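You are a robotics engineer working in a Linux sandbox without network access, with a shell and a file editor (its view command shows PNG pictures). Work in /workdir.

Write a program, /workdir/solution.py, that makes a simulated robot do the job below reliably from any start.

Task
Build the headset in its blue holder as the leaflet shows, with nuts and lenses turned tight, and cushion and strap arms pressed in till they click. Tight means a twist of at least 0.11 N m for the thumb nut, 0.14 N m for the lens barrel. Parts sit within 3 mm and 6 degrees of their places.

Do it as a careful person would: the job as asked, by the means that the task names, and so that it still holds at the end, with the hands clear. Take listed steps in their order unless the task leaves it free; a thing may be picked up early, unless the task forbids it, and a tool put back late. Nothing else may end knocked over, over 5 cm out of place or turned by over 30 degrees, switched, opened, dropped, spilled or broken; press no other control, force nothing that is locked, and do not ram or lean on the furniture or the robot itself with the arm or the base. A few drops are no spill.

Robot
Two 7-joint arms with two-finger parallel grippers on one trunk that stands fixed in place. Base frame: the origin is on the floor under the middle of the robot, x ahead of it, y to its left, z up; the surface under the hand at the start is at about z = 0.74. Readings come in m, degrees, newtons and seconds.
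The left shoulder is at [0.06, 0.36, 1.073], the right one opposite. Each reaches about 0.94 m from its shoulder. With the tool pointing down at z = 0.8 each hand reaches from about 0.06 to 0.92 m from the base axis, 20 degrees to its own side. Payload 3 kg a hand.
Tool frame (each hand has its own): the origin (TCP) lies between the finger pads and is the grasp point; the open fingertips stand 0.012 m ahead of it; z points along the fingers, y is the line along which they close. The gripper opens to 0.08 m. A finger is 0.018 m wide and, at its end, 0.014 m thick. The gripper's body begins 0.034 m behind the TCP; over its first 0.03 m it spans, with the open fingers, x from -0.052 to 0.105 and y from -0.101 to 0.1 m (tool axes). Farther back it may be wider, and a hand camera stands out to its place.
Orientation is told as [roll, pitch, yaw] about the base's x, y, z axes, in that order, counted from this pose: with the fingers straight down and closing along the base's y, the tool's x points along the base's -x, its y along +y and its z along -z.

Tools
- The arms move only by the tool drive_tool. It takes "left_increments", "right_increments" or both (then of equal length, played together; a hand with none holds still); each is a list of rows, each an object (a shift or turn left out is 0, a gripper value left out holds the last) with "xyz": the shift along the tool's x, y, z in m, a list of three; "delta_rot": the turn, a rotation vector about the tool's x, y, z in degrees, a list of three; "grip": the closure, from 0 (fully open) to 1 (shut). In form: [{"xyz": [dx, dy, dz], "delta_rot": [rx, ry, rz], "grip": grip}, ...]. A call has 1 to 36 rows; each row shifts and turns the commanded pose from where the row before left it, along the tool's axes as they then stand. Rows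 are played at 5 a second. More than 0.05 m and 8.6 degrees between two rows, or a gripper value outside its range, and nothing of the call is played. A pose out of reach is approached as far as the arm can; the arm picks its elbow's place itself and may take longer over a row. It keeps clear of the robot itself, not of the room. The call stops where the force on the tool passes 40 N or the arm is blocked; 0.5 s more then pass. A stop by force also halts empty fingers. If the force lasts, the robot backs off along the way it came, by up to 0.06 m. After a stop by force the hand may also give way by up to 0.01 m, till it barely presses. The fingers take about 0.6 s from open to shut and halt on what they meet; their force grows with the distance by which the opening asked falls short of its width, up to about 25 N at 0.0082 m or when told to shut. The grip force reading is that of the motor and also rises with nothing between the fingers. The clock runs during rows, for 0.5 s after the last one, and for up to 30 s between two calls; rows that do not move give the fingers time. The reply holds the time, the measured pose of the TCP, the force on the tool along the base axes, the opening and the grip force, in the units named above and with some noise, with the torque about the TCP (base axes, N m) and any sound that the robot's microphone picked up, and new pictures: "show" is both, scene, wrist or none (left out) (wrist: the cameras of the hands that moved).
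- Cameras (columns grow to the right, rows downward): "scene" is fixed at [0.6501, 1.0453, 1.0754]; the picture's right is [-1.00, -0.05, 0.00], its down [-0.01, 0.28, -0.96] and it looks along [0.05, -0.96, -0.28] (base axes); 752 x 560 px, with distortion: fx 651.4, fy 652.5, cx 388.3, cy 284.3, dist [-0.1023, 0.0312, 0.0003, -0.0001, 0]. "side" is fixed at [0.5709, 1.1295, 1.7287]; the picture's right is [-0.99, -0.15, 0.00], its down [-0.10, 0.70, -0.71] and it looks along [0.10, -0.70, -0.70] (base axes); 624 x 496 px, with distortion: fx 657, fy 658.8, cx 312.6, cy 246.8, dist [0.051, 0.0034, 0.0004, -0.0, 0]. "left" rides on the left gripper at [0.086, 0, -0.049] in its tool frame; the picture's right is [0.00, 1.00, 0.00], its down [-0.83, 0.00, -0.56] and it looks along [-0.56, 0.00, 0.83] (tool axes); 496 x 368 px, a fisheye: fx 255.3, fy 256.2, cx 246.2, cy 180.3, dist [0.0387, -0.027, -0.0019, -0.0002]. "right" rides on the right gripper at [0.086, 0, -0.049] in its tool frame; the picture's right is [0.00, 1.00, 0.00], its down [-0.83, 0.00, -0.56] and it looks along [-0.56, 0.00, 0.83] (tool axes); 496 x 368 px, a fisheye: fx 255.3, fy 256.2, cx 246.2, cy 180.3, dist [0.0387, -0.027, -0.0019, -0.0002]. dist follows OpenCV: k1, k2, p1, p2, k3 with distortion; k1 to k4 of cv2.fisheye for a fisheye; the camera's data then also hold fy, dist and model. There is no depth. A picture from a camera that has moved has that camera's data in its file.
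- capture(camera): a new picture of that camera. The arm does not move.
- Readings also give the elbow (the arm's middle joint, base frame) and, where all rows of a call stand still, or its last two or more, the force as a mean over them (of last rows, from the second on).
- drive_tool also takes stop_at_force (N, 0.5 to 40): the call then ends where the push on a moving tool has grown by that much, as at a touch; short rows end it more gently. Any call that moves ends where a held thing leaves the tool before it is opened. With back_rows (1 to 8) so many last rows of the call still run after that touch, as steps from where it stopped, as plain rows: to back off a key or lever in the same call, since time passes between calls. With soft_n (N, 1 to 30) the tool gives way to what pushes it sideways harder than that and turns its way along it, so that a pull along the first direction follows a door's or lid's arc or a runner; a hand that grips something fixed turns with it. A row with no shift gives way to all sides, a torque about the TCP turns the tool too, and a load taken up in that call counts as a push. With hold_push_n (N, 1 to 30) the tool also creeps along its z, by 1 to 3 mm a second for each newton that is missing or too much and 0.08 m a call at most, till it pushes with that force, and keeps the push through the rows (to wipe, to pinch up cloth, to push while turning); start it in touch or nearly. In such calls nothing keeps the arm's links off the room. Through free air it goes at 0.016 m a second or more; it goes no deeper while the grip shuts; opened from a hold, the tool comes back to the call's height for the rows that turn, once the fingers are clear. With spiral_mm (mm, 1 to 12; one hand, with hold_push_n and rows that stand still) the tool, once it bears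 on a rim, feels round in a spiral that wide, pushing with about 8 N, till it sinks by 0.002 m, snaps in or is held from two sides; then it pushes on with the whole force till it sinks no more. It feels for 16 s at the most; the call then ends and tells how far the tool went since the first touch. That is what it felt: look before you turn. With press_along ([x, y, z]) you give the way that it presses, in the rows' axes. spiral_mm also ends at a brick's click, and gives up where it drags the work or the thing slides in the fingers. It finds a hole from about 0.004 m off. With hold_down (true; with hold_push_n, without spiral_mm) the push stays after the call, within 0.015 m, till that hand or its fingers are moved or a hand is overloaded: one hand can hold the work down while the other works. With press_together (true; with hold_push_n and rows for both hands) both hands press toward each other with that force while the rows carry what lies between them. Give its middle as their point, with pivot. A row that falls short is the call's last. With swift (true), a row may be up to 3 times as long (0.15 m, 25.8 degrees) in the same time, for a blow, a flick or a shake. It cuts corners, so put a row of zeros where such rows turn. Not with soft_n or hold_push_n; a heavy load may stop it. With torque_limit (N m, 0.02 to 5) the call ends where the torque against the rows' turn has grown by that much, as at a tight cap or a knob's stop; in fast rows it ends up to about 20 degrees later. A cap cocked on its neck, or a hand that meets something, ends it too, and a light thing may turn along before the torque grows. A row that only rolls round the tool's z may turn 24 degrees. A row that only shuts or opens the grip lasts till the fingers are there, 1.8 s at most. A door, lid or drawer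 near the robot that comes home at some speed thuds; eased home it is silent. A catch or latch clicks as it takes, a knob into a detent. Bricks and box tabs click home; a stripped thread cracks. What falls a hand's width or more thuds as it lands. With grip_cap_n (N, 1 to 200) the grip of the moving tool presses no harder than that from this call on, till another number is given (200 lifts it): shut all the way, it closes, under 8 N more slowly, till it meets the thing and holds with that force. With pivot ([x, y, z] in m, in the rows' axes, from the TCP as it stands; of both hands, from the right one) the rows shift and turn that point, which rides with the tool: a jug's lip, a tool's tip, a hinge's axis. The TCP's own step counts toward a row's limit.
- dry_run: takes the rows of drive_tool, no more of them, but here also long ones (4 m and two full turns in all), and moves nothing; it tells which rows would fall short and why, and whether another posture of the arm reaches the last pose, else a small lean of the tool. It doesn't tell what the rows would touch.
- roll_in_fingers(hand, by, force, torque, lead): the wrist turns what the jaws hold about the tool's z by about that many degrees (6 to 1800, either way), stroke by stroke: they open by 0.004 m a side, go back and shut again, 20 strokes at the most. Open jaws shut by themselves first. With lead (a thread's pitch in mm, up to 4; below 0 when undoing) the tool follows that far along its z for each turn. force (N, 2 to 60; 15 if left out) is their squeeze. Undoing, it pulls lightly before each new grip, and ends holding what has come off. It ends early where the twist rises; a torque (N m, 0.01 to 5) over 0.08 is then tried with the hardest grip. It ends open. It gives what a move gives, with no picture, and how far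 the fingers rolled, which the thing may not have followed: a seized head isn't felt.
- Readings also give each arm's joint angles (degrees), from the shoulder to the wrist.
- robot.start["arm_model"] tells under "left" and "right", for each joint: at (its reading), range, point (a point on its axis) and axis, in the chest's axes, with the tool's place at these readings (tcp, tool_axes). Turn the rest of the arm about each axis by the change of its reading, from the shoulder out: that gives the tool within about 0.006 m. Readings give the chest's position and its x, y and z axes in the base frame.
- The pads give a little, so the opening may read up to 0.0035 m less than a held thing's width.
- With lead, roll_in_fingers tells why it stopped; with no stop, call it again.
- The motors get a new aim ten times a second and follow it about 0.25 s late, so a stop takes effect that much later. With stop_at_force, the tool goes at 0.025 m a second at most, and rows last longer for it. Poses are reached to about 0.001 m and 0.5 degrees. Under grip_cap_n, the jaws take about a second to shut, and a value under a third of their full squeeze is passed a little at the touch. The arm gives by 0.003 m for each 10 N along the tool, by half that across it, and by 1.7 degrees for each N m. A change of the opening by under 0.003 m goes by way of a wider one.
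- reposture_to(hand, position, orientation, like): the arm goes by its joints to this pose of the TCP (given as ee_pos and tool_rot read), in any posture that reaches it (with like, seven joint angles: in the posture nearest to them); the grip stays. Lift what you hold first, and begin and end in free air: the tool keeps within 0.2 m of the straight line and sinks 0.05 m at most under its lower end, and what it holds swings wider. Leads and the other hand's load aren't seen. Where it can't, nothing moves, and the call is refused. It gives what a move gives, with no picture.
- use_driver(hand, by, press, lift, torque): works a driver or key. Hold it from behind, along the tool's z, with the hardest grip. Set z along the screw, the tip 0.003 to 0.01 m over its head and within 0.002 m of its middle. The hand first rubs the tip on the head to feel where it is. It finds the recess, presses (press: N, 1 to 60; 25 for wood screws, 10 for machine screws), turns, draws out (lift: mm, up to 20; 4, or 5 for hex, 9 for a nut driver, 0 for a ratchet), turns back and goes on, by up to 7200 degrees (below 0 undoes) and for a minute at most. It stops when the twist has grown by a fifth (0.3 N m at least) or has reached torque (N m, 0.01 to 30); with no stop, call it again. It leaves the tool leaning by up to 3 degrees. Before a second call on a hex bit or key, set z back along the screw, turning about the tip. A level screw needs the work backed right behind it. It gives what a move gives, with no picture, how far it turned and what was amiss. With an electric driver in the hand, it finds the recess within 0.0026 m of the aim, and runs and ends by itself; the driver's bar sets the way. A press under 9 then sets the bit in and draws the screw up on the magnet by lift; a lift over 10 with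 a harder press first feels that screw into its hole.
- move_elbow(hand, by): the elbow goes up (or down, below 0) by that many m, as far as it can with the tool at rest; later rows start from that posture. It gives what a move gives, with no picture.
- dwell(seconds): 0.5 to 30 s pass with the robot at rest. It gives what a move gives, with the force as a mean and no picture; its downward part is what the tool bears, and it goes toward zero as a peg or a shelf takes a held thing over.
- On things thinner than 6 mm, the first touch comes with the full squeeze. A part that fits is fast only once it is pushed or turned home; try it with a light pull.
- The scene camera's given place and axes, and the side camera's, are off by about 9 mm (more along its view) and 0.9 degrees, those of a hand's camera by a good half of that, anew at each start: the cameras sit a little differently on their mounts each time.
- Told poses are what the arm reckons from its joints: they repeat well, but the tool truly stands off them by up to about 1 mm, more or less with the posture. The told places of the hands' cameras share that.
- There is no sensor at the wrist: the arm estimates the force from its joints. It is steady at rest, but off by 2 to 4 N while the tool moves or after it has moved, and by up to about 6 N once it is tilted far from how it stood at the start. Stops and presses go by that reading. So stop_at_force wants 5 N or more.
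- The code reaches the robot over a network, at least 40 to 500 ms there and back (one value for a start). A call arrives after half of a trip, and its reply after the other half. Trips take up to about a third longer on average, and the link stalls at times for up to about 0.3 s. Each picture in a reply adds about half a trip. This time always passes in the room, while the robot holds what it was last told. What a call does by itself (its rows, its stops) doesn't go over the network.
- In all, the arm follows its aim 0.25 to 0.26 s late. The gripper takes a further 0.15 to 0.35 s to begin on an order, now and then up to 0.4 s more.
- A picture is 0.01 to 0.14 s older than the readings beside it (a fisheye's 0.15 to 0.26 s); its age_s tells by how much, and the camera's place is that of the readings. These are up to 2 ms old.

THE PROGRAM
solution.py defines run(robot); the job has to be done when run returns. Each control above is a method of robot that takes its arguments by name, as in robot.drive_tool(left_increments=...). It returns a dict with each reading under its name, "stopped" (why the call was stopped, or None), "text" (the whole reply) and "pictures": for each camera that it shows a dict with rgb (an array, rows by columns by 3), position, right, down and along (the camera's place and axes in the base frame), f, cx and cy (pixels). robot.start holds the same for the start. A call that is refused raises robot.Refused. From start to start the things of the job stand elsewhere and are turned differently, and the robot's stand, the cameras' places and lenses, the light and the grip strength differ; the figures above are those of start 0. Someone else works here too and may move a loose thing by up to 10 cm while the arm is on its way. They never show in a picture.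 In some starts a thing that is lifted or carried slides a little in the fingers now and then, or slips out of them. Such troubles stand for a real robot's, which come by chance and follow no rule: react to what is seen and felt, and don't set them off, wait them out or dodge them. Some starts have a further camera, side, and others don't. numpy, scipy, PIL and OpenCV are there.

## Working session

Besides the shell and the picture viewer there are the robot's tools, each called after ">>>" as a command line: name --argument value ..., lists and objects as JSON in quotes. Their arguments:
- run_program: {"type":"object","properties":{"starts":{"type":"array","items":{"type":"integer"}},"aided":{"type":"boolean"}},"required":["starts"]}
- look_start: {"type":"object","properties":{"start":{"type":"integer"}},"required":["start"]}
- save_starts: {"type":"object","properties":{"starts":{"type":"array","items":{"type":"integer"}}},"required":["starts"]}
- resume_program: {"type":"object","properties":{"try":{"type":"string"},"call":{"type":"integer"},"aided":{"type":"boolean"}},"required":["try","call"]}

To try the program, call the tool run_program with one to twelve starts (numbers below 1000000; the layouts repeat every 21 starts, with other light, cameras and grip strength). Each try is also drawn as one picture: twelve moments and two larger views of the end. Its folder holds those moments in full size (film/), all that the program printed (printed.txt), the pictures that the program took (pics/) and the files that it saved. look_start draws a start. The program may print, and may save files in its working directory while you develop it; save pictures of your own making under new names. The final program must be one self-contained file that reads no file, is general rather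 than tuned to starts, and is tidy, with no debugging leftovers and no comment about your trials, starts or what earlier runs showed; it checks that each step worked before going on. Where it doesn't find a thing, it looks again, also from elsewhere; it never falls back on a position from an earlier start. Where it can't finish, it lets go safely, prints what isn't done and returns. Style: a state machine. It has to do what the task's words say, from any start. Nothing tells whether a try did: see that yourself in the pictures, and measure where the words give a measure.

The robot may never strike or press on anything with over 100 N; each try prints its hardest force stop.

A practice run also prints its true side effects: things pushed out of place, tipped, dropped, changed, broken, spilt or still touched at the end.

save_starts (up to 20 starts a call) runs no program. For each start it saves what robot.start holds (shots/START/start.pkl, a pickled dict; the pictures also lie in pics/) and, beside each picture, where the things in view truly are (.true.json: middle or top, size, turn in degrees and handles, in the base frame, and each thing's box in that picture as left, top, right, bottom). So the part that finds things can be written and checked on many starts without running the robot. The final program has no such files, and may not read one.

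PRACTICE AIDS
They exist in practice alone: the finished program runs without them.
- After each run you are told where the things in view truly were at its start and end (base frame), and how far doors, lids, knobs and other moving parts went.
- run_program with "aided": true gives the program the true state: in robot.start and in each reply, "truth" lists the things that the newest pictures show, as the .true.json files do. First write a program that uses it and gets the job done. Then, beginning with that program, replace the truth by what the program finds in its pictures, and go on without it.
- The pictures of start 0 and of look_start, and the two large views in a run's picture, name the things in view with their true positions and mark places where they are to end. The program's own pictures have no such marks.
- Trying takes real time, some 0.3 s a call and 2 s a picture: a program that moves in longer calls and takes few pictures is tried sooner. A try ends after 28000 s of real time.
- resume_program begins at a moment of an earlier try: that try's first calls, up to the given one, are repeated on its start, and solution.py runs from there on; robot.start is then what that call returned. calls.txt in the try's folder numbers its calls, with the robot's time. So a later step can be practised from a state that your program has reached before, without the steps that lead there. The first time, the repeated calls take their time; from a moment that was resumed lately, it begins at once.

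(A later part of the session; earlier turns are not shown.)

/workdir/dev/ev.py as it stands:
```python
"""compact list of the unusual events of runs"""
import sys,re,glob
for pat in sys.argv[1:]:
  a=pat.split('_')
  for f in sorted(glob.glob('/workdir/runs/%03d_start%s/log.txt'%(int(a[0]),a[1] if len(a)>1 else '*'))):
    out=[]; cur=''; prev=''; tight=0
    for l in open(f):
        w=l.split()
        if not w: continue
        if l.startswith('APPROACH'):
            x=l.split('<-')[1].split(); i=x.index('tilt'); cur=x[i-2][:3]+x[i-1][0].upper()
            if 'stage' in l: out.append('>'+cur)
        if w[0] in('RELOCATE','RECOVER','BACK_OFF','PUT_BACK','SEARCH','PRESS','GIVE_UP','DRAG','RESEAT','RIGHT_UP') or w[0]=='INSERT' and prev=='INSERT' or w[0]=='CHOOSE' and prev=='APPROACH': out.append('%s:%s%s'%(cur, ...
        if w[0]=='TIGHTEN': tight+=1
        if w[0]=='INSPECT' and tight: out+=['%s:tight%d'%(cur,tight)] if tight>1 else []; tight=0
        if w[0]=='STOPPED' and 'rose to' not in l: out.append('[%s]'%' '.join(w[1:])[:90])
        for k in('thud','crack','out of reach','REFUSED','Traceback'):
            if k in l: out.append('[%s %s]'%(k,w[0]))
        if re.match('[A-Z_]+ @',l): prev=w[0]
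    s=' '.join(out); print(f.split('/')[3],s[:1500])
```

>>> run_program --starts '[94,95,96,97,98,99,100,101]'

```text
start 94: the program ran to its end; ended at 1133 s after 475 calls; force stops 0; side effects: none; picture: runs/064_start94/film.png
truly, at the start (base frame, m): main board middle [0.778, 0.155, 0.746], turned 80.0 degrees; flat battery middle [0.57, 0.148, 0.745], turned -77.0 degrees; cooling fan middle [0.652, 0.27, 0.745], turned 164.0 degrees; screen carrier middle [0.879, 0.313, 0.749], turned 171.0 degrees; visor housing middle [0.907, -0.366, 0.757], turned 173.0 degrees; camera module middle [0.548, -0.02, 0.748], turned -125.0 degrees; eye screen middle [0.717, 0.439, 0.745], turned -128.0 degrees; camera module middle [0.73, 0.312, 0.748], turned -27.0 degrees; eye screen middle [0.57, 0.238, 0.745], turned 80.0 degrees; thumb nut middle [0.722, -0.213, 0.748], turned 5.0 degrees; lens barrel middle [0.82, -0.246, 0.751], turned -72.0 degrees; strap arm middle [0.588, -0.079, 0.745], turned 90.0 degrees; thumb nut middle [0.535, -0.301, 0.748], turned 86.0 degrees; lens barrel middle [0.623, -0.289, 0.751], turned -63.0 degrees; strap arm middle [0.64, -0.025, 0.745], turned -88.0 degrees; face cushion middle [0.657, -0.439, 0.767], turned 45.0 degrees
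truly, at the end (base frame, m): main board middle [0.766, -0.05, 0.762], turned -90.0 degrees; flat battery middle [0.766, -0.01, 0.763], turned -90.0 degrees; cooling fan middle [0.766, -0.089, 0.763], turned 90.0 degrees; screen carrier middle [0.766, -0.05, 0.767], turned -90.0 degrees; visor housing middle [0.76, -0.05, 0.779], turned -90.0 degrees; camera module middle [0.727, -0.003, 0.76], turned -90.0 degrees; eye screen middle [0.767, -0.081, 0.778], turned 90.0 degrees; camera module middle [0.726, -0.097, 0.76], turned 90.0 degrees; eye screen middle [0.767, -0.018, 0.778], turned 0.0 degrees; thumb nut middle [0.76, 0.023, 0.796], turned 68.0 degrees; lens barrel middle [0.767, -0.082, 0.797], turned -88.0 degrees; strap arm middle [0.759, -0.15, 0.833], turned 89.0 degrees; thumb nut middle [0.759, -0.123, 0.796], turned 132.0 degrees; lens barrel middle [0.767, -0.018, 0.797], turned -3.0 degrees; strap arm middle [0.761, 0.049, 0.833], turned -91.0 degrees; face cushion middle [0.76, -0.05, 0.818], turned -91.0 degrees
The headset is built.
done ['right strap arm'] calls 475 real 939

start 95: the program ran to its end; ended at 1245 s after 467 calls; force stops 0; side effects: none; picture: runs/064_start95/film.png
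truly, at the start (base frame, m): main board middle [0.623, 0.303, 0.746], turned 178.0 degrees; flat battery middle [0.682, 0.196, 0.745], turned 105.0 degrees; cooling fan middle [0.594, 0.439, 0.745], turned 83.0 degrees; screen carrier middle [0.874, 0.374, 0.749], turned -176.0 degrees; visor housing middle [0.858, -0.378, 0.757], turned 2.0 degrees; camera module middle [0.78, 0.288, 0.748], turned 65.0 degrees; eye screen middle [0.748, 0.462, 0.745], turned 90.0 degrees; camera module middle [0.522, 0.099, 0.748], turned -64.0 degrees; eye screen middle [0.577, 0.173, 0.745], turned 86.0 degrees; thumb nut middle [0.872, -0.061, 0.748], turned -94.0 degrees; lens barrel middle [0.565, -0.257, 0.751], turned -163.0 degrees; strap arm middle [0.577, 0.026, 0.745], turned 105.0 degrees; thumb nut middle [0.653, -0.444, 0.748], turned 13.0 degrees; lens barrel middle [0.619, -0.526, 0.751], turned 81.0 degrees; strap arm middle [0.646, 0.09, 0.745], turned -88.0 degrees; face cushion middle [0.745, -0.232, 0.767], turned 164.0 degrees
truly, at the end (base frame, m): main board middle [0.766, 0.0, 0.762], turned -89.0 degrees; flat battery middle [0.765, 0.039, 0.763], turned 91.0 degrees; cooling fan middle [0.766, -0.04, 0.763], turned -89.0 degrees; screen carrier middle [0.766, 0.0, 0.767], turned -89.0 degrees; visor housing middle [0.76, 0.0, 0.779], turned -89.0 degrees; camera module middle [0.726, 0.046, 0.76], turned 1.0 degrees; eye screen middle [0.767, -0.032, 0.778], turned 1.0 degrees; camera module middle [0.727, -0.048, 0.76], turned -89.0 degrees; eye screen middle [0.765, 0.031, 0.778], turned -179.0 degrees; thumb nut middle [0.759, 0.073, 0.796], turned 139.0 degrees; lens barrel middle [0.767, 0.032, 0.797], turned 79.0 degrees; strap arm middle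 [0.759, 0.1, 0.833], turned -90.0 degrees; thumb nut middle [0.761, -0.073, 0.796], turned -35.0 degrees; lens barrel middle [0.768, -0.032, 0.797], turned 128.0 degrees; strap arm middle [0.761, -0.099, 0.833], turned 91.0 degrees; face cushion middle [0.76, 0.0, 0.818], turned -89.0 degrees
The headset is built.
done ['right strap arm'] calls 467 real 949

start 96: the program ran to its end; ended at 1117 s after 455 calls; force stops 0; side effects: none; picture: runs/064_start96/film.png
truly, at the start (base frame, m): main board middle [0.721, 0.134, 0.746], turned -9.0 degrees; flat battery middle [0.586, 0.087, 0.745], turned 148.0 degrees; cooling fan middle [0.658, 0.272, 0.745], turned -168.0 degrees; screen carrier middle [0.89, 0.28, 0.749], turned 27.0 degrees; visor housing middle [0.932, -0.403, 0.757], turned 7.0 degrees; camera module middle [0.863, 0.042, 0.748], turned -126.0 degrees; eye screen middle [0.749, 0.351, 0.745], turned -73.0 degrees; camera module middle [0.574, 0.265, 0.748], turned 15.0 degrees; eye screen middle [0.565, 0.373, 0.745], turned -13.0 degrees; thumb nut middle [0.603, -0.17, 0.748], turned -143.0 degrees; lens barrel middle [0.604, -0.396, 0.751], turned 156.0 degrees; strap arm middle [0.556, -0.022, 0.745], turned 91.0 degrees; thumb nut middle [0.544, -0.323, 0.748], turned -1.0 degrees; lens barrel middle [0.629, -0.527, 0.751], turned 105.0 degrees; strap arm middle [0.662, -0.042, 0.745], turned -107.0 degrees; face cushion middle [0.741, -0.272, 0.767], turned -95.0 degrees
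truly, at the end (base frame, m): main board middle [0.766, -0.049, 0.762], turned -89.0 degrees; flat battery middle [0.766, -0.01, 0.763], turned 91.0 degrees; cooling fan middle [0.767, -0.088, 0.763], turned -179.0 degrees; screen carrier middle [0.766, -0.05, 0.767], turned -90.0 degrees; visor housing middle [0.76, -0.05, 0.779], turned -89.0 degrees; camera module middle [0.727, -0.097, 0.76], turned -89.0 degrees; eye screen middle [0.768, -0.081, 0.778], turned -180.0 degrees; camera module middle [0.726, -0.002, 0.76], turned -179.0 degrees; eye screen middle [0.767, -0.018, 0.778], turned -89.0 degrees; thumb nut middle [0.759, 0.023, 0.796], turned 97.0 degrees; lens barrel middle [0.767, -0.017, 0.797], turned -142.0 degrees; strap arm middle [0.759, 0.05, 0.833], turned -89.0 degrees; thumb nut middle [0.761, -0.123, 0.796], turned 58.0 degrees; lens barrel middle [0.768, -0.081, 0.797], turned 152.0 degrees; strap arm middle [0.761, -0.149, 0.833], turned 91.0 degrees; face cushion middle [0.76, -0.05, 0.818], turned -89.0 degrees
The headset is built.
done ['right strap arm'] calls 455 real 902

start 97: the program ran to its end; ended at 1129 s after 438 calls; force stops 0; side effects: none; picture: runs/064_start97/film.png
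truly, at the start (base frame, m): main board middle [0.771, 0.353, 0.746], turned -82.0 degrees; flat battery middle [0.647, 0.173, 0.745], turned -153.0 degrees; cooling fan middle [0.673, 0.426, 0.745], turned 166.0 degrees; screen carrier middle [0.878, 0.303, 0.749], turned 98.0 degrees; visor housing middle [0.896, -0.307, 0.757], turned 162.0 degrees; camera module middle [0.627, 0.366, 0.748], turned 172.0 degrees; eye screen middle [0.591, 0.248, 0.745], turned 74.0 degrees; camera module middle [0.557, 0.415, 0.748], turned 101.0 degrees; eye screen middle [0.682, 0.247, 0.745], turned -60.0 degrees; thumb nut middle [0.588, -0.138, 0.748], turned 87.0 degrees; lens barrel middle [0.576, -0.07, 0.751], turned 46.0 degrees; strap arm middle [0.562, 0.065, 0.745], turned 97.0 degrees; thumb nut middle [0.589, -0.407, 0.748], turned 169.0 degrees; lens barrel middle [0.54, -0.236, 0.751], turned 139.0 degrees; strap arm middle [0.667, -0.057, 0.745], turned -104.0 degrees; face cushion middle [0.687, -0.237, 0.767], turned 79.0 degrees
truly, at the end (base frame, m): main board middle [0.766, 0.051, 0.762], turned -89.0 degrees; flat battery middle [0.766, 0.091, 0.763], turned -89.0 degrees; cooling fan middle [0.767, 0.012, 0.763], turned 1.0 degrees; screen carrier middle [0.766, 0.051, 0.767], turned -89.0 degrees; visor housing middle [0.76, 0.05, 0.779], turned -89.0 degrees; camera module middle [0.727, 0.003, 0.76], turned -89.0 degrees; eye screen middle [0.767, 0.084, 0.778], turned 1.0 degrees; camera module middle [0.725, 0.097, 0.76], turned -179.0 degrees; eye screen middle [0.768, 0.02, 0.778], turned -179.0 degrees; thumb nut middle [0.759, 0.123, 0.796], turned -46.0 degrees; lens barrel middle [0.766, 0.083, 0.797], turned -73.0 degrees; strap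 arm middle [0.758, 0.15, 0.833], turned -89.0 degrees; thumb nut middle [0.761, -0.023, 0.796], turned -176.0 degrees; lens barrel middle [0.767, 0.019, 0.797], turned 16.0 degrees; strap arm middle [0.762, -0.049, 0.833], turned 92.0 degrees; face cushion middle [0.76, 0.05, 0.818], turned -88.0 degrees
The headset is built.
done ['right strap arm'] calls 438 real 962

start 98: the program ran to its end; ended at 1093 s after 434 calls; force stops 0; side effects: none; picture: runs/064_start98/film.png
truly, at the start (base frame, m): main board middle [0.787, 0.157, 0.746], turned -68.0 degrees; flat battery middle [0.622, 0.179, 0.745], turned -20.0 degrees; cooling fan middle [0.556, 0.303, 0.745], turned -65.0 degrees; screen carrier middle [0.783, 0.367, 0.749], turned 39.0 degrees; visor housing middle [0.871, -0.332, 0.757], turned -90.0 degrees; camera module middle [0.88, 0.133, 0.748], turned -131.0 degrees; eye screen middle [0.661, 0.259, 0.745], turned 87.0 degrees; camera module middle [0.555, -0.089, 0.748], turned -178.0 degrees; eye screen middle [0.62, 0.382, 0.745], turned 57.0 degrees; thumb nut middle [0.57, -0.304, 0.748], turned 2.0 degrees; lens barrel middle [0.601, -0.181, 0.751], turned 152.0 degrees; strap arm middle [0.585, -0.002, 0.745], turned 109.0 degrees; thumb nut middle [0.543, -0.513, 0.748], turned -31.0 degrees; lens barrel middle [0.712, -0.221, 0.751], turned -27.0 degrees; strap arm middle [0.663, -0.005, 0.745], turned -86.0 degrees; face cushion middle [0.656, -0.397, 0.767], turned -98.0 degrees
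truly, at the end (base frame, m): main board middle [0.766, -0.05, 0.762], turned -89.0 degrees; flat battery middle [0.765, -0.011, 0.763], turned 91.0 degrees; cooling fan middle [0.767, -0.089, 0.763], turned -179.0 degrees; screen carrier middle [0.766, -0.05, 0.767], turned -89.0 degrees; visor housing middle [0.76, -0.049, 0.779], turned -89.0 degrees; camera module middle [0.727, -0.097, 0.76], turned -90.0 degrees; eye screen middle [0.766, -0.018, 0.778], turned 91.0 degrees; camera module middle [0.725, -0.002, 0.76], turned 91.0 degrees; eye screen middle [0.768, -0.081, 0.778], turned -89.0 degrees; thumb nut middle [0.759, 0.023, 0.796], turned -133.0 degrees; lens barrel middle [0.767, -0.017, 0.797], turned -147.0 degrees; strap arm middle [0.762, -0.148, 0.833], turned 91.0 degrees; thumb nut middle [0.761, -0.123, 0.796], turned 111.0 degrees; lens barrel middle [0.768, -0.081, 0.797], turned -9.0 degrees; strap arm middle [0.759, 0.051, 0.833], turned -90.0 degrees; face cushion middle [0.76, -0.049, 0.818], turned -89.0 degrees
The headset is built.
done ['right strap arm'] calls 434 real 874

start 99: the program ran to its end; ended at 1013 s after 434 calls; force stops 0; side effects: none; picture: runs/064_start99/film.png
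truly, at the start (base frame, m): main board middle [0.768, 0.327, 0.746], turned -81.0 degrees; flat battery middle [0.626, 0.501, 0.745], turned -169.0 degrees; cooling fan middle [0.895, 0.106, 0.745], turned 162.0 degrees; screen carrier middle [0.877, 0.29, 0.749], turned 81.0 degrees; visor housing middle [0.849, -0.241, 0.757], turned -91.0 degrees; camera module middle [0.624, 0.248, 0.748], turned -21.0 degrees; eye screen middle [0.608, 0.163, 0.745], turned 166.0 degrees; camera module middle [0.543, 0.2, 0.748], turned 97.0 degrees; eye screen middle [0.688, 0.418, 0.745], turned -91.0 degrees; thumb nut middle [0.537, -0.409, 0.748], turned -71.0 degrees; lens barrel middle [0.603, -0.137, 0.751], turned -102.0 degrees; strap arm middle [0.589, -0.016, 0.745], turned 76.0 degrees; thumb nut middle [0.578, -0.281, 0.748], turned -177.0 degrees; lens barrel middle [0.661, -0.058, 0.751], turned 106.0 degrees; strap arm middle [0.673, 0.049, 0.745], turned -99.0 degrees; face cushion middle [0.71, -0.29, 0.767], turned -104.0 degrees
truly, at the end (base frame, m): main board middle [0.766, 0.05, 0.762], turned -89.0 degrees; flat battery middle [0.765, 0.089, 0.763], turned 91.0 degrees; cooling fan middle [0.767, 0.011, 0.763], turned 91.0 degrees; screen carrier middle [0.766, 0.05, 0.767], turned -89.0 degrees; visor housing middle [0.76, 0.051, 0.779], turned -90.0 degrees; camera module middle [0.726, 0.097, 0.76], turned -178.0 degrees; eye screen middle [0.766, 0.082, 0.778], turned -89.0 degrees; camera module middle [0.727, 0.003, 0.76], turned 0.0 degrees; eye screen middle [0.767, 0.018, 0.778], turned -179.0 degrees; thumb nut middle [0.761, -0.023, 0.796], turned 164.0 degrees; lens barrel middle [0.766, 0.083, 0.797], turned 140.0 degrees;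 strap arm middle [0.759, 0.151, 0.833], turned -90.0 degrees; thumb nut middle [0.76, 0.123, 0.796], turned 61.0 degrees; lens barrel middle [0.767, 0.019, 0.797], turned -27.0 degrees; strap arm middle [0.76, -0.048, 0.833], turned 91.0 degrees; face cushion middle [0.76, 0.051, 0.818], turned -90.0 degrees
The headset is built.
done ['right strap arm'] calls 434 real 874

start 100: the program ran to its end; ended at 904 s after 383 calls; force stops 0; side effects: none; picture: runs/064_start100/film.png
truly, at the start (base frame, m): main board middle [0.741, 0.399, 0.746], turned -90.0 degrees; flat battery middle [0.873, 0.508, 0.745], turned 179.0 degrees; cooling fan middle [0.606, 0.397, 0.745], turned -67.0 degrees; screen carrier middle [0.941, 0.415, 0.749], turned 180.0 degrees; visor housing middle [0.823, -0.233, 0.757], turned -88.0 degrees; camera module middle [0.565, 0.267, 0.748], turned 96.0 degrees; eye screen middle [0.804, 0.589, 0.745], turned -135.0 degrees; camera module middle [0.59, 0.317, 0.748], turned 97.0 degrees; eye screen middle [0.654, 0.494, 0.745], turned 69.0 degrees; thumb nut middle [0.581, -0.076, 0.748], turned 164.0 degrees; lens barrel middle [0.591, 0.029, 0.751], turned 37.0 degrees; strap arm middle [0.584, 0.148, 0.745], turned 97.0 degrees; thumb nut middle [0.66, 0.025, 0.748], turned 146.0 degrees; lens barrel middle [0.584, -0.227, 0.751], turned 78.0 degrees; strap arm middle [0.658, 0.112, 0.745], turned -91.0 degrees; face cushion middle [0.699, -0.16, 0.767], turned -94.0 degrees
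truly, at the end (base frame, m): main board middle [0.766, 0.15, 0.762], turned -90.0 degrees; flat battery middle [0.766, 0.188, 0.763], turned -90.0 degrees; cooling fan middle [0.767, 0.11, 0.763], turned -180.0 degrees; screen carrier middle [0.766, 0.15, 0.767], turned -90.0 degrees; visor housing middle [0.76, 0.15, 0.779], turned -90.0 degrees; camera module middle [0.727, 0.197, 0.76], turned 0.0 degrees; eye screen middle [0.767, 0.181, 0.778], turned -90.0 degrees; camera module middle [0.727, 0.103, 0.76], turned 180.0 degrees; eye screen middle [0.767, 0.118, 0.778], turned 0.0 degrees; thumb nut middle [0.761, 0.223, 0.796], turned 37.0 degrees; lens barrel middle [0.768, 0.182, 0.797], turned -128.0 degrees; strap arm middle [0.76, 0.051, 0.833], turned 90.0 degrees; thumb nut middle [0.76, 0.077, 0.796], turned -17.0 degrees; lens barrel middle [0.767, 0.118, 0.797], turned -56.0 degrees; strap arm middle [0.761, 0.25, 0.833], turned -90.0 degrees; face cushion middle [0.76, 0.15, 0.818], turned -90.0 degrees
The headset is built.
done ['right strap arm'] calls 383 real 789

start 101: the program ran to its end; ended at 940 s after 412 calls; force stops 0; side effects: none; picture: runs/064_start101/film.png
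truly, at the start (base frame, m): main board middle [0.767, 0.261, 0.746], turned -74.0 degrees; flat battery middle [0.65, 0.471, 0.745], turned 149.0 degrees; cooling fan middle [0.623, 0.234, 0.745], turned 166.0 degrees; screen carrier middle [0.871, 0.288, 0.749], turned -93.0 degrees; visor housing middle [0.831, -0.207, 0.757], turned -85.0 degrees; camera module middle [0.539, 0.311, 0.748], turned -95.0 degrees; eye screen middle [0.67, 0.315, 0.745], turned -2.0 degrees; camera module middle [0.782, 0.407, 0.748], turned -11.0 degrees; eye screen middle [0.668, 0.394, 0.745], turned 70.0 degrees; thumb nut middle [0.675, -0.399, 0.748], turned 139.0 degrees; lens barrel middle [0.642, -0.077, 0.751], turned 85.0 degrees; strap arm middle [0.568, 0.075, 0.745], turned 105.0 degrees; thumb nut middle [0.528, -0.152, 0.748], turned 49.0 degrees; lens barrel middle [0.734, -0.39, 0.751], turned 91.0 degrees; strap arm middle [0.653, 0.05, 0.745], turned -80.0 degrees; face cushion middle [0.655, -0.195, 0.767], turned -169.0 degrees
truly, at the end (base frame, m): main board middle [0.766, 0.05, 0.762], turned -89.0 degrees; flat battery middle [0.765, 0.088, 0.763], turned 91.0 degrees; cooling fan middle [0.767, 0.01, 0.763], turned -179.0 degrees; visor housing middle [0.76, 0.05, 0.779], turned -89.0 degrees; camera module middle [0.726, 0.097, 0.76], turned 0.0 degrees; eye screen middle [0.766, 0.081, 0.778], turned 1.0 degrees; eye screen middle [0.768, 0.018, 0.778], turned 1.0 degrees; thumb nut middle [0.761, -0.023, 0.796], turned -175.0 degrees; lens barrel middle [0.767, 0.082, 0.797], turned -35.0 degrees; strap arm middle [0.761, -0.049, 0.833], turned 91.0 degrees; thumb nut middle [0.76, 0.123, 0.796], turned -85.0 degrees; lens barrel middle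 [0.768, 0.018, 0.797], turned -44.0 degrees; strap arm middle [0.759, 0.15, 0.833], turned -90.0 degrees; face cushion middle [0.76, 0.05, 0.818], turned -89.0 degrees
The headset is built.
done ['right strap arm'] calls 412 real 799
```

View /workdir/runs/064_start101/film.png

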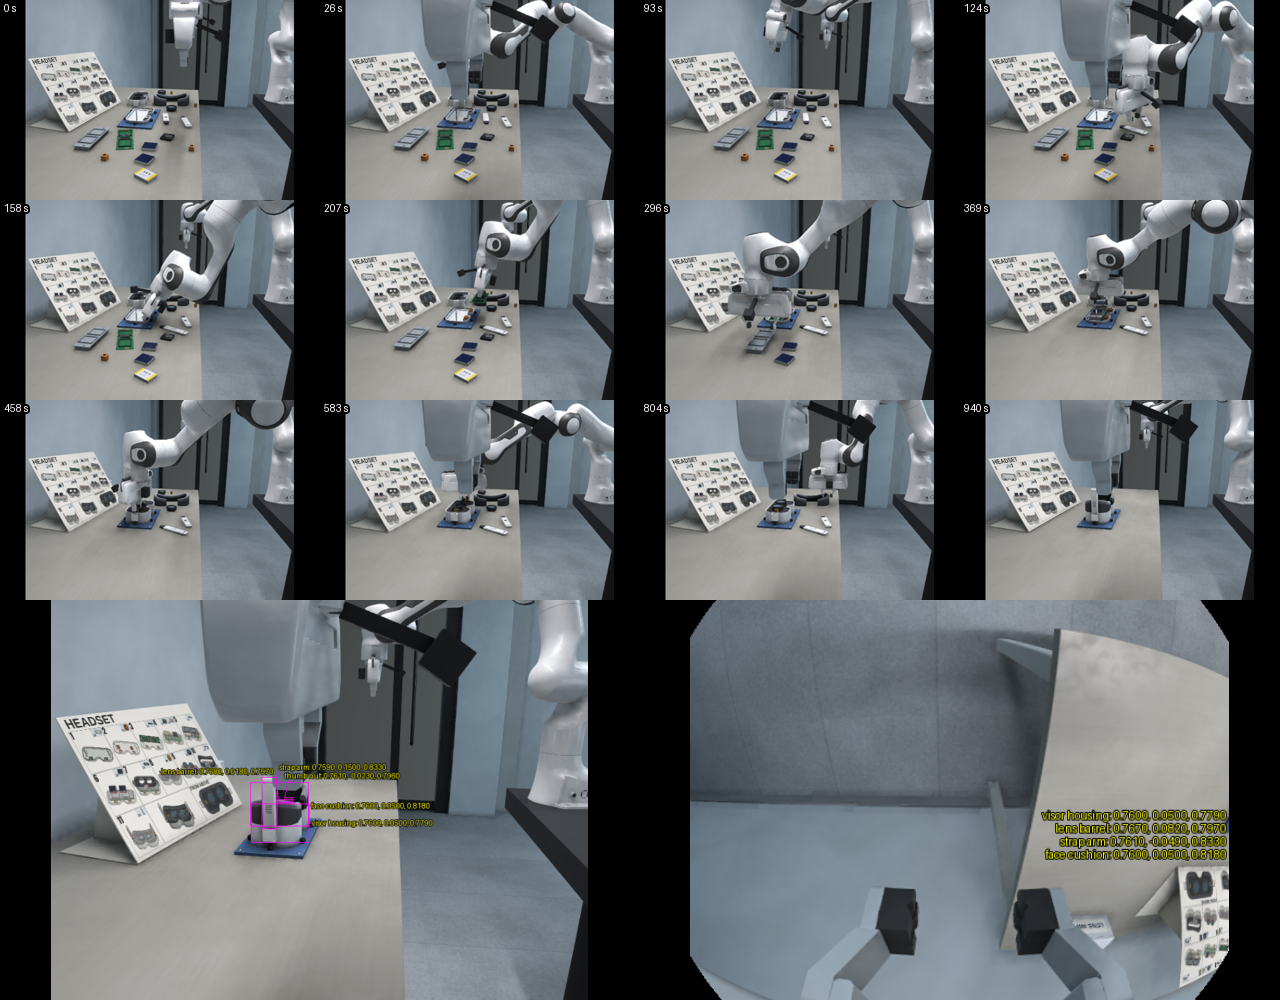

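```bash
cd /workdir; python3 dev/ev.py 64 | sed 's/\[stopped in row[^]]*\]/[slip]/g' | cut -c1-260 | head -80; ls runs/064_start101 runs/064_start101/film
```

```text
064_start100 >armL >carL [slip] cusL:press@326 >armL
064_start101 >armR >carL >barR cusR:press@355 >armL
064_start94 >armR >fanL >carL carR:relocate@162 scrR:insert@206 scrR:put_back@207 >scrL >houR >nutR [slip] nutL:recover@309
064_start95 >nutR >carL carL:relocate@142 >carL houR:search@236 >barR cusR:press@396 >armL >armL
064_start96 >armR >fanL >scrL >houR [slip] houR:recover@231 nutL:tight2 cusR:press@374 >armL [slip] armR:recover@422
064_start97 >carL >houR nutL:tight4 [slip] nutR:recover@263 nutR:tight3 cusR:press@369 >armL >armL
064_start98 >armL >modL >scrL houR:search@227 >nutR nutL:tight2 cusR:press@388
064_start99 >armL >carL >nutR [slip] nutR:recover@264 >nutR [slip] cusR:press@383 armL:relocate@392
runs/064_start101:
calls.txt
ck
film
film.png
fits.pkl
log.txt
pics
printed.txt
solution.py

runs/064_start101/film:
00_0s.png
01_26s.png
02_93s.png
03_124s.png
04_158s.png
05_207s.png
06_296s.png
07_369s.png
08_458s.png
09_583s.png
10_804s.png
11_940s.png
```

```bash
cd /workdir; sed -n 420,900p dev/sol.py
```

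```text
        shape.prism(rectangle(side * SOCKET, 0, 15.8, 25.1), 12, 31.8, [slot], sign=1, sides=0.3, foot=0.2)
        shape.mark(slot[::-1], 31.8, 1, 1.5)
        shape.swatch('dark', [(side * u, v) for u, v in ((0, 36), (20, 37), (45, 36), (66, 28), (74, 14), (74, -16),
                                                         (62, -32), (40, -32), (4, -16))], 30)
    shape.swatch('white', around(inset(VISOR, 1.5), 20), 34)
    return shape.finish()


def nut_shape():
    shape = Shape(1.5, 0)
    shape.prism(circle(0, 0, 7.9), 7, 17.2, sides=1.0, foot=0.3)
    shape.prism(circle(0, 0, 6.1), 0, 7, top=0, crease=0, sides=0.3, foot=0.3)
    shape.mark(circle(0, 0, 2.8, 12), 17.2, -1, 2.0)
    shape.mark(circle(0, 0, 2.8, 12)[::-1], 0, -1, 2.0, UNDER)
    shape.swatch('brass', circle(0, 0, 5.3, 8), 17.2)
    shape.swatch('bench', circle(0, 0, 22, 8), 0)
    return shape.finish()


def lens_shape():
    shape = Shape(2.5, 0)
    bore = circle(0, 0, 18.9, 36)
    shape.prism(circle(0, 0, 24.5, 48), 7.3, 20.2, [bore], sign=-1, top=0, crease=1.0, sides=0.7, foot=0.7)
    shape.prism(circle(0, 0, 23.5, 48), 20.2, 21.5, [bore], sign=-1, **BARE)
    shape.walls(bore[::-1], 17.4, 21.5, top=0.5, crease=0.8, sides=0, foot=0.3)
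    shape.bulk(circle(0, 0, 19.3), 0, 16.5)
    shape.mark(circle(0, 0, 19.3, 36)[::-1], 0, face=UNDER)
    shape.body_colour('dark', np.r_[circle(0, 0, 19, 8), circle(0, 0, 8, 4)], 12)
    shape.swatch('teal', np.r_[circle(0, 0, 13, 8), circle(0, 0, 6, 4)], 19)
    shape.swatch('dark', circle(0, 0, 22, 8), 21)
    shape.swatch('bench', circle(0, 0, 42, 8), 0)
    return shape.finish()


def cushion_shape():
    shape = Shape(3.5)
    rim = mirrored([(28, -48), (44, -48)] + BROW + [(44, 48), (28, 48), (14, 48)])
    across = np.abs(inset(rim, 6)[:, 0]) / 86
    height = 28.3 - 2.4 * across + 22.4 * across ** 2
    outer, inner = np.c_[inset(rim, 4.4), height], np.c_[inset(rim, 8.3), height - 2.2]
    for a, b in itertools.pairwise(range(len(rim))):
        along = unit(rim[b] - rim[a])
        face = np.array([along[1], -along[0], 0])
        shape.line(outer[a], outer[b], bulge=3.7)
        shape.line(inner[b], inner[a], bulge=6.0)
        shape.line([*rim[a], 5.4], [*rim[b], 5.4], -1, 0.7, face)
        shape.line([*inset(rim, 5.7)[b], 0.5], [*inset(rim, 5.7)[a], 0.5], -1, 0.7, -face)
        top = 4 * round(min(height[a], height[b]) / 4)
        for near, far, low in (0.6, 5, 0), (2.5, 12, top - 5):
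            shape.bulk(np.r_[inset(rim, near)[[a, b]], inset(rim, far)[[b, a]]], low, top)
    middle = np.c_[inset(rim, 7), height + 3]
    for level in 33, 41, 50:
        shape.swatch('foam', middle[np.abs(middle[:, 2] - level) < 4.5, :2], level)
    shape.swatch('bench', grid(0, 0, 80, 0, 5, 1) + grid(0, -41, 24, 0, 5, 1), 0)
    return shape.finish()


def strap_shape():
    shape = Shape(2.5)
    shape.prism(rectangle(10.4, 0, 96.8, 24.2), 0, 10.8, sign=1)
    shape.prism(np.array([(-38, 9), (-55.4, 9), (-59.5, 6.8), (-59.5, -6.8), (-55.4, -9), (-38, -9)]),
                1.7, 9.6, sign=-1, crease=0, foot=0.7)
    shape.mark(rectangle(49.9, 0, 3.9, 17.9), 10.9, -1)
    shape.swatch('white', grid(-25, 0, 18, 14, 3, 2) + grid(30, 0, 22, 14, 3, 2), 10.8)
    shape.swatch('dark', grid(-49, 0, 12, 10, 2, 2), 9.6)
    shape.swatch('bench', grid(0, 0, 90, 46, 4, 2), 0)
    return shape.finish()


LEAN = frame(turn([60, 0, 0]), [0, 0, 5])


def leaflet_shape():
    """The leaflet as it is seen, from the middle of its foot."""
    shape = Shape(8.0, cell=2.0)
    corners = apply(LEAN, [(-209, 0, 0), (209, 0, 0), (209, 299, 0), (-209, 299, 0)])
    for a, b in zip(corners, np.roll(corners, -1, 0)):
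        shape.line(a, b, 1)
    shape.bulk(rectangle(0, 30, 400, 10), 0, 5)
    for up, us in (6, np.linspace(-200, 200, 21)), (40, (-202, -60, 202)), (80, (-202, -60, 202)):
        _, v, z = apply(LEAN, [0, up, 0])
        shape.swatch('white', [(u, v) for u in us], z)
    shape.swatch('bench', grid(0, -12, 440, 0, 16, 1) + grid(0, 15, 450, 20, 2, 3), 0)
    return shape.finish()


def stand_shape():
    """The room that the leaflet and its stand take up, in the plane of the sheet."""
    shape = Shape(100.0, cell=2.0)
    shape.prism(rectangle(0, 145, 430, 320), -120, 2)
    return shape.finish()


def brink_shape():
    """What lies beyond the edges of the bench, in the holder's frame."""
    shape = Shape(1000.0, cell=4.0)
    shape.prism(rectangle(0, 50, 1700, 900), -40, -1, [rectangle(0, 80, 1184, 640)])
    return shape.finish()


# ---------------------------------------------------------------- the parts and their places

DOWN = np.diag([-1.0, 1.0, -1.0])
FINGER_TIP, FINGER_HALF = 12.0, 9.0
TILTS = (-20, -10, 0, 10, 20, 30, 40, 50)
MIDDLE, LENGTHWISE, CROSSWISE, ALL_ROUND = [(0, 0)], (90, 270), (0, 180), range(0, 360, 15)
SQUARE = LENGTHWISE + CROSSWISE
ON_FOOT, ON_END, ON_EDGE, ON_BACK = (0, 0, 0), (0, 90, 0), (90, 0, 0), (0, 180, 0)
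ANY_WAY = ON_FOOT, ON_END, ON_BACK

# The tool's pose in a part's frame, the width between the pads, what speaks against the grasp, and
# whether it is firm enough to fit the part with or only serves to move it. One for a part that has
# tipped over has a landing: the pose on the bench in which to let go, so that the part falls back.
Grasp = collections.namedtuple('Grasp', 'pose width cost firm landing', defaults=[None])
# How many degrees a thread takes to come home, and the twist in N m that proves it tight.
Thread = collections.namedtuple('Thread', 'angle torque')


def pinches(spots, yaws, width, floors, tilts=TILTS, best_tilt=15, cost=0.0, firm=True):
    """Grasps across a part at each spot, closing direction, fingertip height and lean of the tool."""
    grasps = []
    for (u, v), yaw, floor, tilt in itertools.product(spots, yaws, floors, tilts):
        c, s = math.cos(math.radians(tilt)), math.sin(math.radians(tilt))
        tool = frame(turn([0, tilt, 0]) @ DOWN, [3 * s, 0, floor + FINGER_TIP * c + FINGER_HALF * abs(s)])
        extra = abs(tilt - best_tilt) / 30 + 0.15 * (floor - floors[0])
        grasps.append(Grasp(placed(u, v, 0, yaw) @ tool, width, cost + extra, firm))
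    return grasps


def skewed(yaws, width, floor, spots=MIDDLE, skews=(15, 30)):
    """Grasps across a flat part that close at a slant to its sides, for when nothing else has room."""
    grasps = []
    for skew in skews:
        c, s = math.cos(math.radians(skew)), math.sin(math.radians(skew))
        slants = [yaw + way * skew for yaw in yaws for way in (-1, 1)]
        grasps += pinches(spots, slants, (width + 2 * FINGER_HALF * s) / c, (floor,), (0, 20, 40, 50),
                          cost=20 + skew / 5, firm=False)
    return grasps


def turning(shape, width, yaws, spin, landing, out, floor, tilts=(45, -25), closing=CROSSWISE):
    """Grasps, some way out from a part's middle, that turn it about the line along which they close.

    It lies turned by one angle about that line, and is let go at another. Where the two are the
    same, the part is only brought to where it can be turned.
    """
    grasps, cost = [], landing / 20 + 14 * (landing == spin)
    for yaw, tilt in itertools.product(yaws, tilts):
        lies, lands = (resting(shape, [0, angle, 0], yaw) for angle in (spin, landing))
        for grasp in pinches([(out, 0)], closing if landing == spin else (180 * (tilt < 0),), width,
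                             (floor, floor + 3), (tilt,), tilt):
            grasps.append(Grasp(inverse(lies) @ grasp.pose, width, 2 * grasp.cost + cost, False, lands))
    return grasps


def righting(shape, width, yaws, floor=1.5, out=0.0):
    """Grasps that tip a part from its side onto its foot, and from its back onto its side.

    A flat one is taken some way out, since it has to be turned farther to stay on its side.
    """
    from_back = (96, out, 1.5, (50, -25)) if out else (110, 2.5, 1.5)
    return (turning(shape, width, yaws, 90, 20, 2.5, floor) + turning(shape, width, yaws, 90, 90, 0, floor, (0, 30))
            + turning(shape, shape.height, yaws, 90, 90, 0, floor, (0, 30), LENGTHWISE)
            + turning(shape, width, yaws, 180, *from_back) + turning(shape, width, yaws, 180, 180, 0, 1.5, (0, 30)))


def overturning(shape, floor):
    """Grasps that stand a long plate up from its back, so far that it falls onto its foot."""
    return (turning(shape, 56, CROSSWISE, 180, 68, 68, floor, (50,))
            + [grasp for out in (0, 55) for grasp in turning(shape, 56, CROSSWISE, 180, 180, out, floor, (0, 30))])


def toppling(shape):
    """Grasps that lay a long part over when it stands on its edge."""
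    lies, lands = resting(shape, ON_EDGE), resting(shape, [61, 0, 0])
    return [Grasp(inverse(lies) @ grasp.pose, grasp.width, grasp.cost, False, lands)
            for grasp in pinches(grid(10, 0, 60, 0, 3, 1), (0, 180), shape.height, (16,), (0,))]


def round_grasps(width, floor):
    """Grasps of a round part from every side. Only an upright tool can screw it in."""
    return (pinches(MIDDLE, ALL_ROUND, width, (floor,), (0,), 0)
            + pinches(MIDDLE, ALL_ROUND, width, (floor,), (20, 30, 40, 50), 0, firm=False))


class Kind:
    """What parts of one sort share.

    hover is how far over its seat such a part is lined up, and proud how far over its seat it comes
    to bear before it is screwed or clicked home. One that rocks tips in the fingers at a light touch.
    spins are the ways it can lie after a fall.
    """

    def __init__(self, name, shape, grasps, hover, proud=0.0, thread=None, rocks=False, spins=ANY_WAY):
        self.name, self.shape, self.grasps = name, shape, grasps
        self.hover, self.proud, self.thread, self.rocks, self.spins = hover, proud, thread, rocks, spins


class Place:
    """A place in the headset: the kind of part it takes, and its seat in the headset's frame.

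    presses are the ways to set the fingertips on a part that has to click home there.
    """

    def __init__(self, name, kind, seat, presses=()):
        self.name, self.kind, self.seat, self.presses = name, kind, seat, presses
        self.filled = False


class Part:
    """A part that isn't fitted yet: where it was last seen, and the grasps that it may be taken with."""

    def __init__(self, kind):
        self.kind, self.pose, self.grasps, self.moves = kind, None, kind.grasps, 0

    @property
    def middle(self):
        return apply(self.pose, self.kind.shape.middle)

    @property
    def tipped(self):
        return tilt_of(self.pose) > 60

    def fit_grasps(self):
        return self.grasps if self.tipped else [grasp for grasp in self.grasps if grasp.landing is None]

    def distrust(self, failed):
        """Counts a failure against a grasp and those that are much like it."""
        def alike(grasp):
            return distance(grasp.pose, failed.pose) < 8 and grasp.pose[:3, 1] @ failed.pose[:3, 1] > 0.95

        self.grasps = [grasp._replace(cost=grasp.cost + 2 * alike(grasp)) for grasp in self.grasps]


def camera_kind():
    shape = camera_shape()
    grasps = pinches(MIDDLE, SQUARE, 16, (6, 8, 11)) + skewed(SQUARE, 16, 6) + righting(shape, 16, SQUARE)
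    return Kind('camera module', shape, grasps, 14)


def board_kind():
    shape = board_shape()
    grasps = (pinches(MIDDLE, LENGTHWISE, 16, (4.5, 6)) + pinches(MIDDLE, CROSSWISE, 32, (6.5,), cost=2.0, firm=False)
              + overturning(shape, 2.5))
    return Kind('main board', shape, grasps, 49, spins=(ON_FOOT, ON_BACK))


def battery_kind():
    shape = battery_shape()
    grasps = (pinches([(-11, 0), (11, 0)], CROSSWISE, 36, (4.7,), cost=0.2) + pinches(MIDDLE, CROSSWISE, 36, (4.7,))
              + pinches(MIDDLE, LENGTHWISE, 48, (4.7,)) + skewed(CROSSWISE, 36, 2.5)
              + righting(shape, 36, CROSSWISE, 26, 15) + righting(shape, 48, LENGTHWISE, 18, 13))
    return Kind('battery', shape, grasps, 9, spins=(*ANY_WAY, ON_EDGE))


def fan_kind():
    shape = fan_shape()
    grasps = (pinches([(-11, 0), (11, 0)], CROSSWISE, 40, (4.7,), cost=0.3) + pinches(MIDDLE, SQUARE, 40, (4.7,))
              + pinches([(0, -11), (0, 11)], LENGTHWISE, 40, (4.7,), cost=0.3) + skewed(SQUARE, 40, 2.5)
              + righting(shape, 40, SQUARE, 20, 13))
    return Kind('fan', shape, grasps, 9)


def carrier_kind():
    shape = carrier_shape()
    grasps = (pinches(MIDDLE, CROSSWISE, 56, (6.5,))
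              + pinches([(-20, 0), (20, 0)], CROSSWISE, 56, (8,), cost=2.0, firm=False)
              + pinches([(-45, 0), (45, 0), (-70, 0), (70, 0)], CROSSWISE, 56, (7,), cost=4.0, firm=False)
              + pinches(MIDDLE, LENGTHWISE, 19, (14.8,), cost=5.0, firm=False)
              + overturning(shape, 1.0))
    return Kind('screen carrier', shape, grasps, 47, rocks=True, spins=(ON_FOOT, ON_BACK))


def screen_kind():
    shape = screen_shape()
    grasps = pinches(MIDDLE, SQUARE, 44, (4.5,)) + skewed(SQUARE, 44, 2.5) + righting(shape, 44, SQUARE, 24, 14)
    return Kind('eye screen', shape, grasps, 9)


def housing_kind():
    on_walls = (0, 46.5), (-45, -46.5), (45, -46.5)
    grasps = (pinches([(0, EYE[1])], LENGTHWISE, 25, (21.5,), best_tilt=0)
              + pinches(on_walls, CROSSWISE, 3, (27.5,), best_tilt=0, cost=5.0, firm=False)
              + pinches([(-98, 0), (98, 0)], LENGTHWISE, 18, (27.5,), best_tilt=0, cost=6.0, firm=False))
    return Kind('visor housing', housing_shape(), grasps, 24, spins=(ON_FOOT,))


def nut_kind():
    shape = nut_shape()
    grasps = round_grasps(16, 9.4) + righting(shape, 16, ALL_ROUND)
    return Kind('thumb nut', shape, grasps, 17, 5.0, Thread(2250, 0.135))


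def lens_kind():
    shape = lens_shape()
    grasps = round_grasps(49, 11) + righting(shape, 49, ALL_ROUND, 16.5, 7)
    return Kind('lens barrel', shape, grasps, 14, 2.0, Thread(90, 0.25))


def cushion_kind():
    grasps = (pinches([(0, 41)], CROSSWISE, 13, (15, 20), best_tilt=0)
              + pinches([(-85, 0), (85, 0)], LENGTHWISE, 13, (35,), best_tilt=0, cost=2.0))
    return Kind('face cushion', cushion_shape(), grasps, 24, 1.2, spins=(ON_FOOT,))


def strap_kind():
    shape = strap_shape()
    grasps = (pinches([(20, 0), (30, 0), (40, 0)], (0,), 24.5, (2,), (40, 45, 50), best_tilt=45)
              + pinches([(5, 0), (-12, 0), (22, 0)], CROSSWISE, 24.5, (3, 7.2), (0, 20), 0, firm=False)
              + pinches([(-30, 0), (37, 0), (50, 0)], CROSSWISE, 24.5, (3, 7.2), (0, 20, 40), 0, 1.5, False)
              + pinches([(-50, 0)], CROSSWISE, 18, (3,), (0, 20, 40), 0, 3.0, False)
              + skewed(CROSSWISE, 24.5, 3, ((-10, 0), (30, 0)), (20, 40)) + toppling(shape))
    return Kind('strap arm', shape, grasps, 26, 1.5, spins=(ON_FOOT, ON_EDGE, (0, -90, 0)))


def leaflet_places():
    """The places of the headset in the order of the leaflet."""
    camera, screen, nut, lens, strap = camera_kind(), screen_kind(), nut_kind(), lens_kind(), strap_kind()
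    sides = (('left', -1), ('right', 1))
    standing = frame(turn([0, -90, 0]), [-SOCKET + 5.6, 0, 91.5])
    return [
        *(Place(f'{name} camera module', camera, placed(side * POCKET[0], POCKET[1], 12)) for name, side in sides),
        Place('main board', board_kind(), placed(0, PLATE, 15.4)),
        Place('fan', fan_kind(), placed(BAY, PLATE, 17.9)),
        Place('battery', battery_kind(), placed(-BAY, PLATE, 17.6)),
        Place('screen carrier', carrier_kind(), placed(0, PLATE, 17.6)),
        *(Place(f'{name} eye screen', screen, placed(side * EYE[0], EYE[1], 32.3)) for name, side in sides),
        Place('visor housing', housing_kind(), placed(0, 0, 21.4)),
        *(Place(f'{name} thumb nut', nut, placed(side * STUD, 0, 47.5)) for name, side in sides),
        *(Place(f'{name} lens barrel', lens, placed(side * EYE[0], EYE[1], 45.9)) for name, side in sides),
        Place('face cushion', cushion_kind(), placed(0, 0, 50.7),
              pinches(MIDDLE, (38, 142, 218, 322), 80, (89,), (0, 10, 20), 0)),
        *(Place(f'{name} strap arm', strap, placed(yaw=90 + 90 * side) @ standing,
                pinches([(side * SOCKET, 0)], SQUARE, 0, (152,), (0, 10, 20), 0)) for name, side in sides)]


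# ---------------------------------------------------------------- seeing

GAMMA = 2.2
# Colours as logarithms of brightness, red to green and blue to green, all against the bench's:
# where the colour lies when it is dull, where when it glares, and how far it scatters.
COLOURS = {
    'bench': ((-0.5, -0.01, 0.01), (0.2, 0.0, 0.0), (0.12, 0.025, 0.03)),
    'blue': ((-0.6, -0.34, 0.39), (-0.05, -0.2, 0.22), (0.2, 0.05, 0.06)),
    'brass': ((-0.65, 0.25, -1.3), (0.45, 0.06, -0.2), (0.3, 0.05, 0.13)),
    'dark': ((-1.9, -0.04, 0.07), (-0.55, -0.04, 0.07), (0.2, 0.06, 0.07)),
    'foam': ((-0.5, -0.05, 0.09), (-0.05, -0.05, 0.09), (0.15, 0.03, 0.04)),
    'green': ((-0.75, -0.72, -0.28), (-0.25, -0.3, -0.1), (0.25, 0.1, 0.08)),
    'grey': ((-0.15, -0.05, 0.09), (0.25, -0.05, 0.08), (0.12, 0.025, 0.03)),
    'label': ((-0.1, -0.05, 0.08), (0.6, -0.01, 0.02), (0.1, 0.03, 0.04)),
    'navy': ((-1.4, -0.26, 0.6), (-0.5, -0.08, 0.2), (0.3, 0.07, 0.08)),
    'orange': ((-0.45, 0.38, -0.46), (0.1, 0.2, -0.16), (0.22, 0.05, 0.07)),
    'teal': ((-0.85, -0.26, 0.16), (0.1, -0.16, 0.12), (0.2, 0.05, 0.05)),
    'white': ((0.2, -0.03, 0.05), (0.6, 0.0, 0.0), (0.1, 0.04, 0.05)),
}
BENCH_Z = 740.0
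BENCH_LOW, BENCH_HIGH = np.array([490.0, -650.0]), np.array([1000.0, 750.0])


def plane_points(low, high, step, z):
    """A level grid of points, indexed by x and y."""
    x, y = np.meshgrid(np.arange(low[0], high[0], step), np.arange(low[1], high[1], step), indexing='ij')
    return np.stack([x, y, np.full(x.shape, z)], -1)


def gripper_boxes(width):
    """The gripper as boxes in the tool's frame, each a low and a high corner; fingers first."""
    boxes = []
    for side in (-1, 1):
        for half, inner, outer, back, tip in ((9, 0, 14.5, -4, 12), (9.5, 8, 19, -12, -4),
                                              (10, 12, 24, -20, -12), (10.5, 0, 27.5, -34, -20)):
            ys = sorted([side * (width / 2 + inner), side * (width / 2 + outer)])
            boxes.append(((-half, ys[0], back), (half, ys[1], tip)))
    boxes += [((-23, -102, -110), (23, 102, -34)), ((-53, -18, -84), (-23, 18, -43)),
              ((74, -17, -84), (113, 17, -47))]
    return np.array(boxes, float)


class View:
    """A picture of a hand's camera, with where it was taken from and the things known to cover the bench."""

    def __init__(self, picture, tool, mount, width, covers=()):
        self.picture, self.tool, self.width, self.covers = picture, tool, width, covers
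        self.rgb = np.ascontiguousarray(picture['rgb'])
        self.smooth = cv2.GaussianBlur((self.rgb.astype(np.float32) / 255) ** GAMMA, (0, 0), 0.6)
        self.focal = np.array([picture['f'], picture.get('fy', picture['f'])])
        self.centre = np.array([picture['cx'], picture['cy']])
        self.remount(mount)
        self.tones, self.maps = None, {}

    def likeness(self, colour, shade=0.0):
        """A map of how much the picture looks like one of the colours, from 0 to 1; a shade may darken it."""
        if self.tones is None:
            logs = np.log(cv2.GaussianBlur(self.rgb.astype(np.float32), (0, 0), 0.7) + 6)
            tones = np.dstack([logs.mean(-1), logs[..., 0] - logs[..., 1], logs[..., 2] - logs[..., 1]])
            points = plane_points(BENCH_LOW + [20, 170], BENCH_HIGH - [20, 170], 8, BENCH_Z).reshape(-1, 3)
            points = points[self.shows(points, self.covers)]
            points = points[np.argsort(np.linalg.norm(points - self.eye, axis=1))[:2500]]
            bench = self.sample(tones, self.project(points)[None])[0] if len(points) else tones[180]
            self.tones = tones - np.median(bench, 0)
        if (colour, shade) not in self.maps:
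            dull, glaring, scatter = np.array(COLOURS[colour], np.float32)
            off, span = (self.tones - dull) / scatter, (glaring - dull) / scatter
            off -= np.clip(off @ span / (span @ span), 0, 1)[..., None] * span
            off[..., 0] -= np.clip(off[..., 0], -shade / scatter[0], 0)
            self.maps[colour, shade] = 1 / (1 + np.sum(off * off, -1) / 6) ** 3
        return self.maps[colour, shade]

    def colour_match(self, shape, pose, others=(), fitted=False):
        """How well the colours of a thing at this pose are borne out. A fitted one lies in the hand's shadow."""
        shares, averted = [], pose[2, 2] < 0.5 and unit(apply(inverse(pose), self.eye))[2] < 0.4
        for colour, points in (averted and shape.body or shape.swatches).items():
            if not (fitted and colour == 'bench'):
                points = apply(pose, points)
                values = self.sample(self.likeness(colour, 0.5 * fitted), self.project(points)[None])[0]
                shares.append(np.where(self.shows(points, others), values, 0.25).mean())
        return float(np.prod(shares) ** (1 / len(shares)))

    def slants(self):
        """A blurred map of the edges in the picture, as the products of their normals' parts."""
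        logs = np.log(self.smooth.mean(-1) + 0.01)
        x, y = cv2.Sobel(logs, -1, 1, 0), cv2.Sobel(logs, -1, 0, 1)
        return cv2.GaussianBlur(np.dstack([x * x, 2 * x * y, y * y]) / (x * x + y * y + 1.0)[..., None], (0, 0), 1.8)

    def rough_match(self, shape, axes, origins):
        """For many poses of a thing at once, how well its colours and its edges show, as a logarithm."""
        def pixels(points):
            return self.project(origins[:, None] + points @ axes.transpose(0, 2, 1))

        def colours(swatches):
            return np.mean([np.log(self.sample(self.likeness(colour, 0.3), pixels(np.array(points))).mean(1) + 0.1)
                            for colour, points in swatches.items() if colour != 'bench'], 0)

        eyes = (self.eye - origins)[:, None] @ axes
        match = colours(shape.swatches)
        if shape.body:
            match = np.where(unit(eyes)[:, 0, 2] < 0.4, colours(shape.body), match)
        some = np.random.default_rng(0).choice(len(shape.points), 120, p=shape.weights / shape.weights.sum())
        points, faces = shape.points[some], shape.faces[some]
        facing = np.einsum('npj,pkj->npk', eyes - points, faces)
        seen, there = (facing[..., 0] >= 0) & (facing[..., 1] <= 0), pixels(points)
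        x, y = np.moveaxis(unit(pixels(points + shape.tangents[some]) - there), -1, 0)
        edges = np.sum(self.sample(self.slants, there) * np.dstack([y * y, -x * y, x * x]), -1)
        return match + np.log(np.sum(edges * seen, 1) / (seen.sum(1) + 1) + 0.05)

    def remount(self, mount):
        self.mount = mount
        self.camera = self.tool @ mount
        self.eye = self.camera[:3, 3]

    def project(self, points):
        q = (points - self.eye) @ self.camera[:3, :3]
        r = np.maximum(np.hypot(q[..., 0], q[..., 1]), 1e-9)
        angle = np.minimum(np.arctan2(r, q[..., 2]), 1.35)
        k, square = self.picture['dist'], angle * angle
        bent = angle * (1 + square * (k[0] + square * (k[1] + square * (k[2] + square * k[3]))))
        return q[..., :2] * (bent / r)[..., None] * self.focal + self.centre

    def sample(self, image, pixels):
        pixels = pixels.astype(np.float32)
        return cv2.remap(image, pixels[..., 0], pixels[..., 1], cv2.INTER_LINEAR, borderMode=cv2.BORDER_REPLICATE)

    def shows(self, points, things=()):
        """Which points are in the picture and hidden neither by the gripper nor by the things."""
        pixels = self.project(points)
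        seen = np.all((pixels > 5) & (pixels < np.array(self.rgb.shape[1::-1]) - 6), -1)
        seen &= np.linalg.norm((pixels - self.centre) / self.focal, axis=-1) < 1.0
        eye = self.mount[:3, 3]
        way = apply(inverse(self.tool), points) - eye
        way = np.where(np.abs(way) < 1e-6, 1e-6, way)
        for low, high in gripper_boxes(self.width)[:9]:
            a, b = (low - 1.2 - eye) / way, (high + 1.2 - eye) / way
            enter, leave = np.minimum(a, b).max(-1), np.maximum(a, b).min(-1)
            seen &= ~((enter < leave) & (enter < 1) & (leave > 0))
        for shape, pose in things:
            back = inverse(pose)
            seen[seen] = ~shape.hides(apply(back, points[seen]), apply(back, self.eye))
        return seen

    def edges(self, things, others=()):
```

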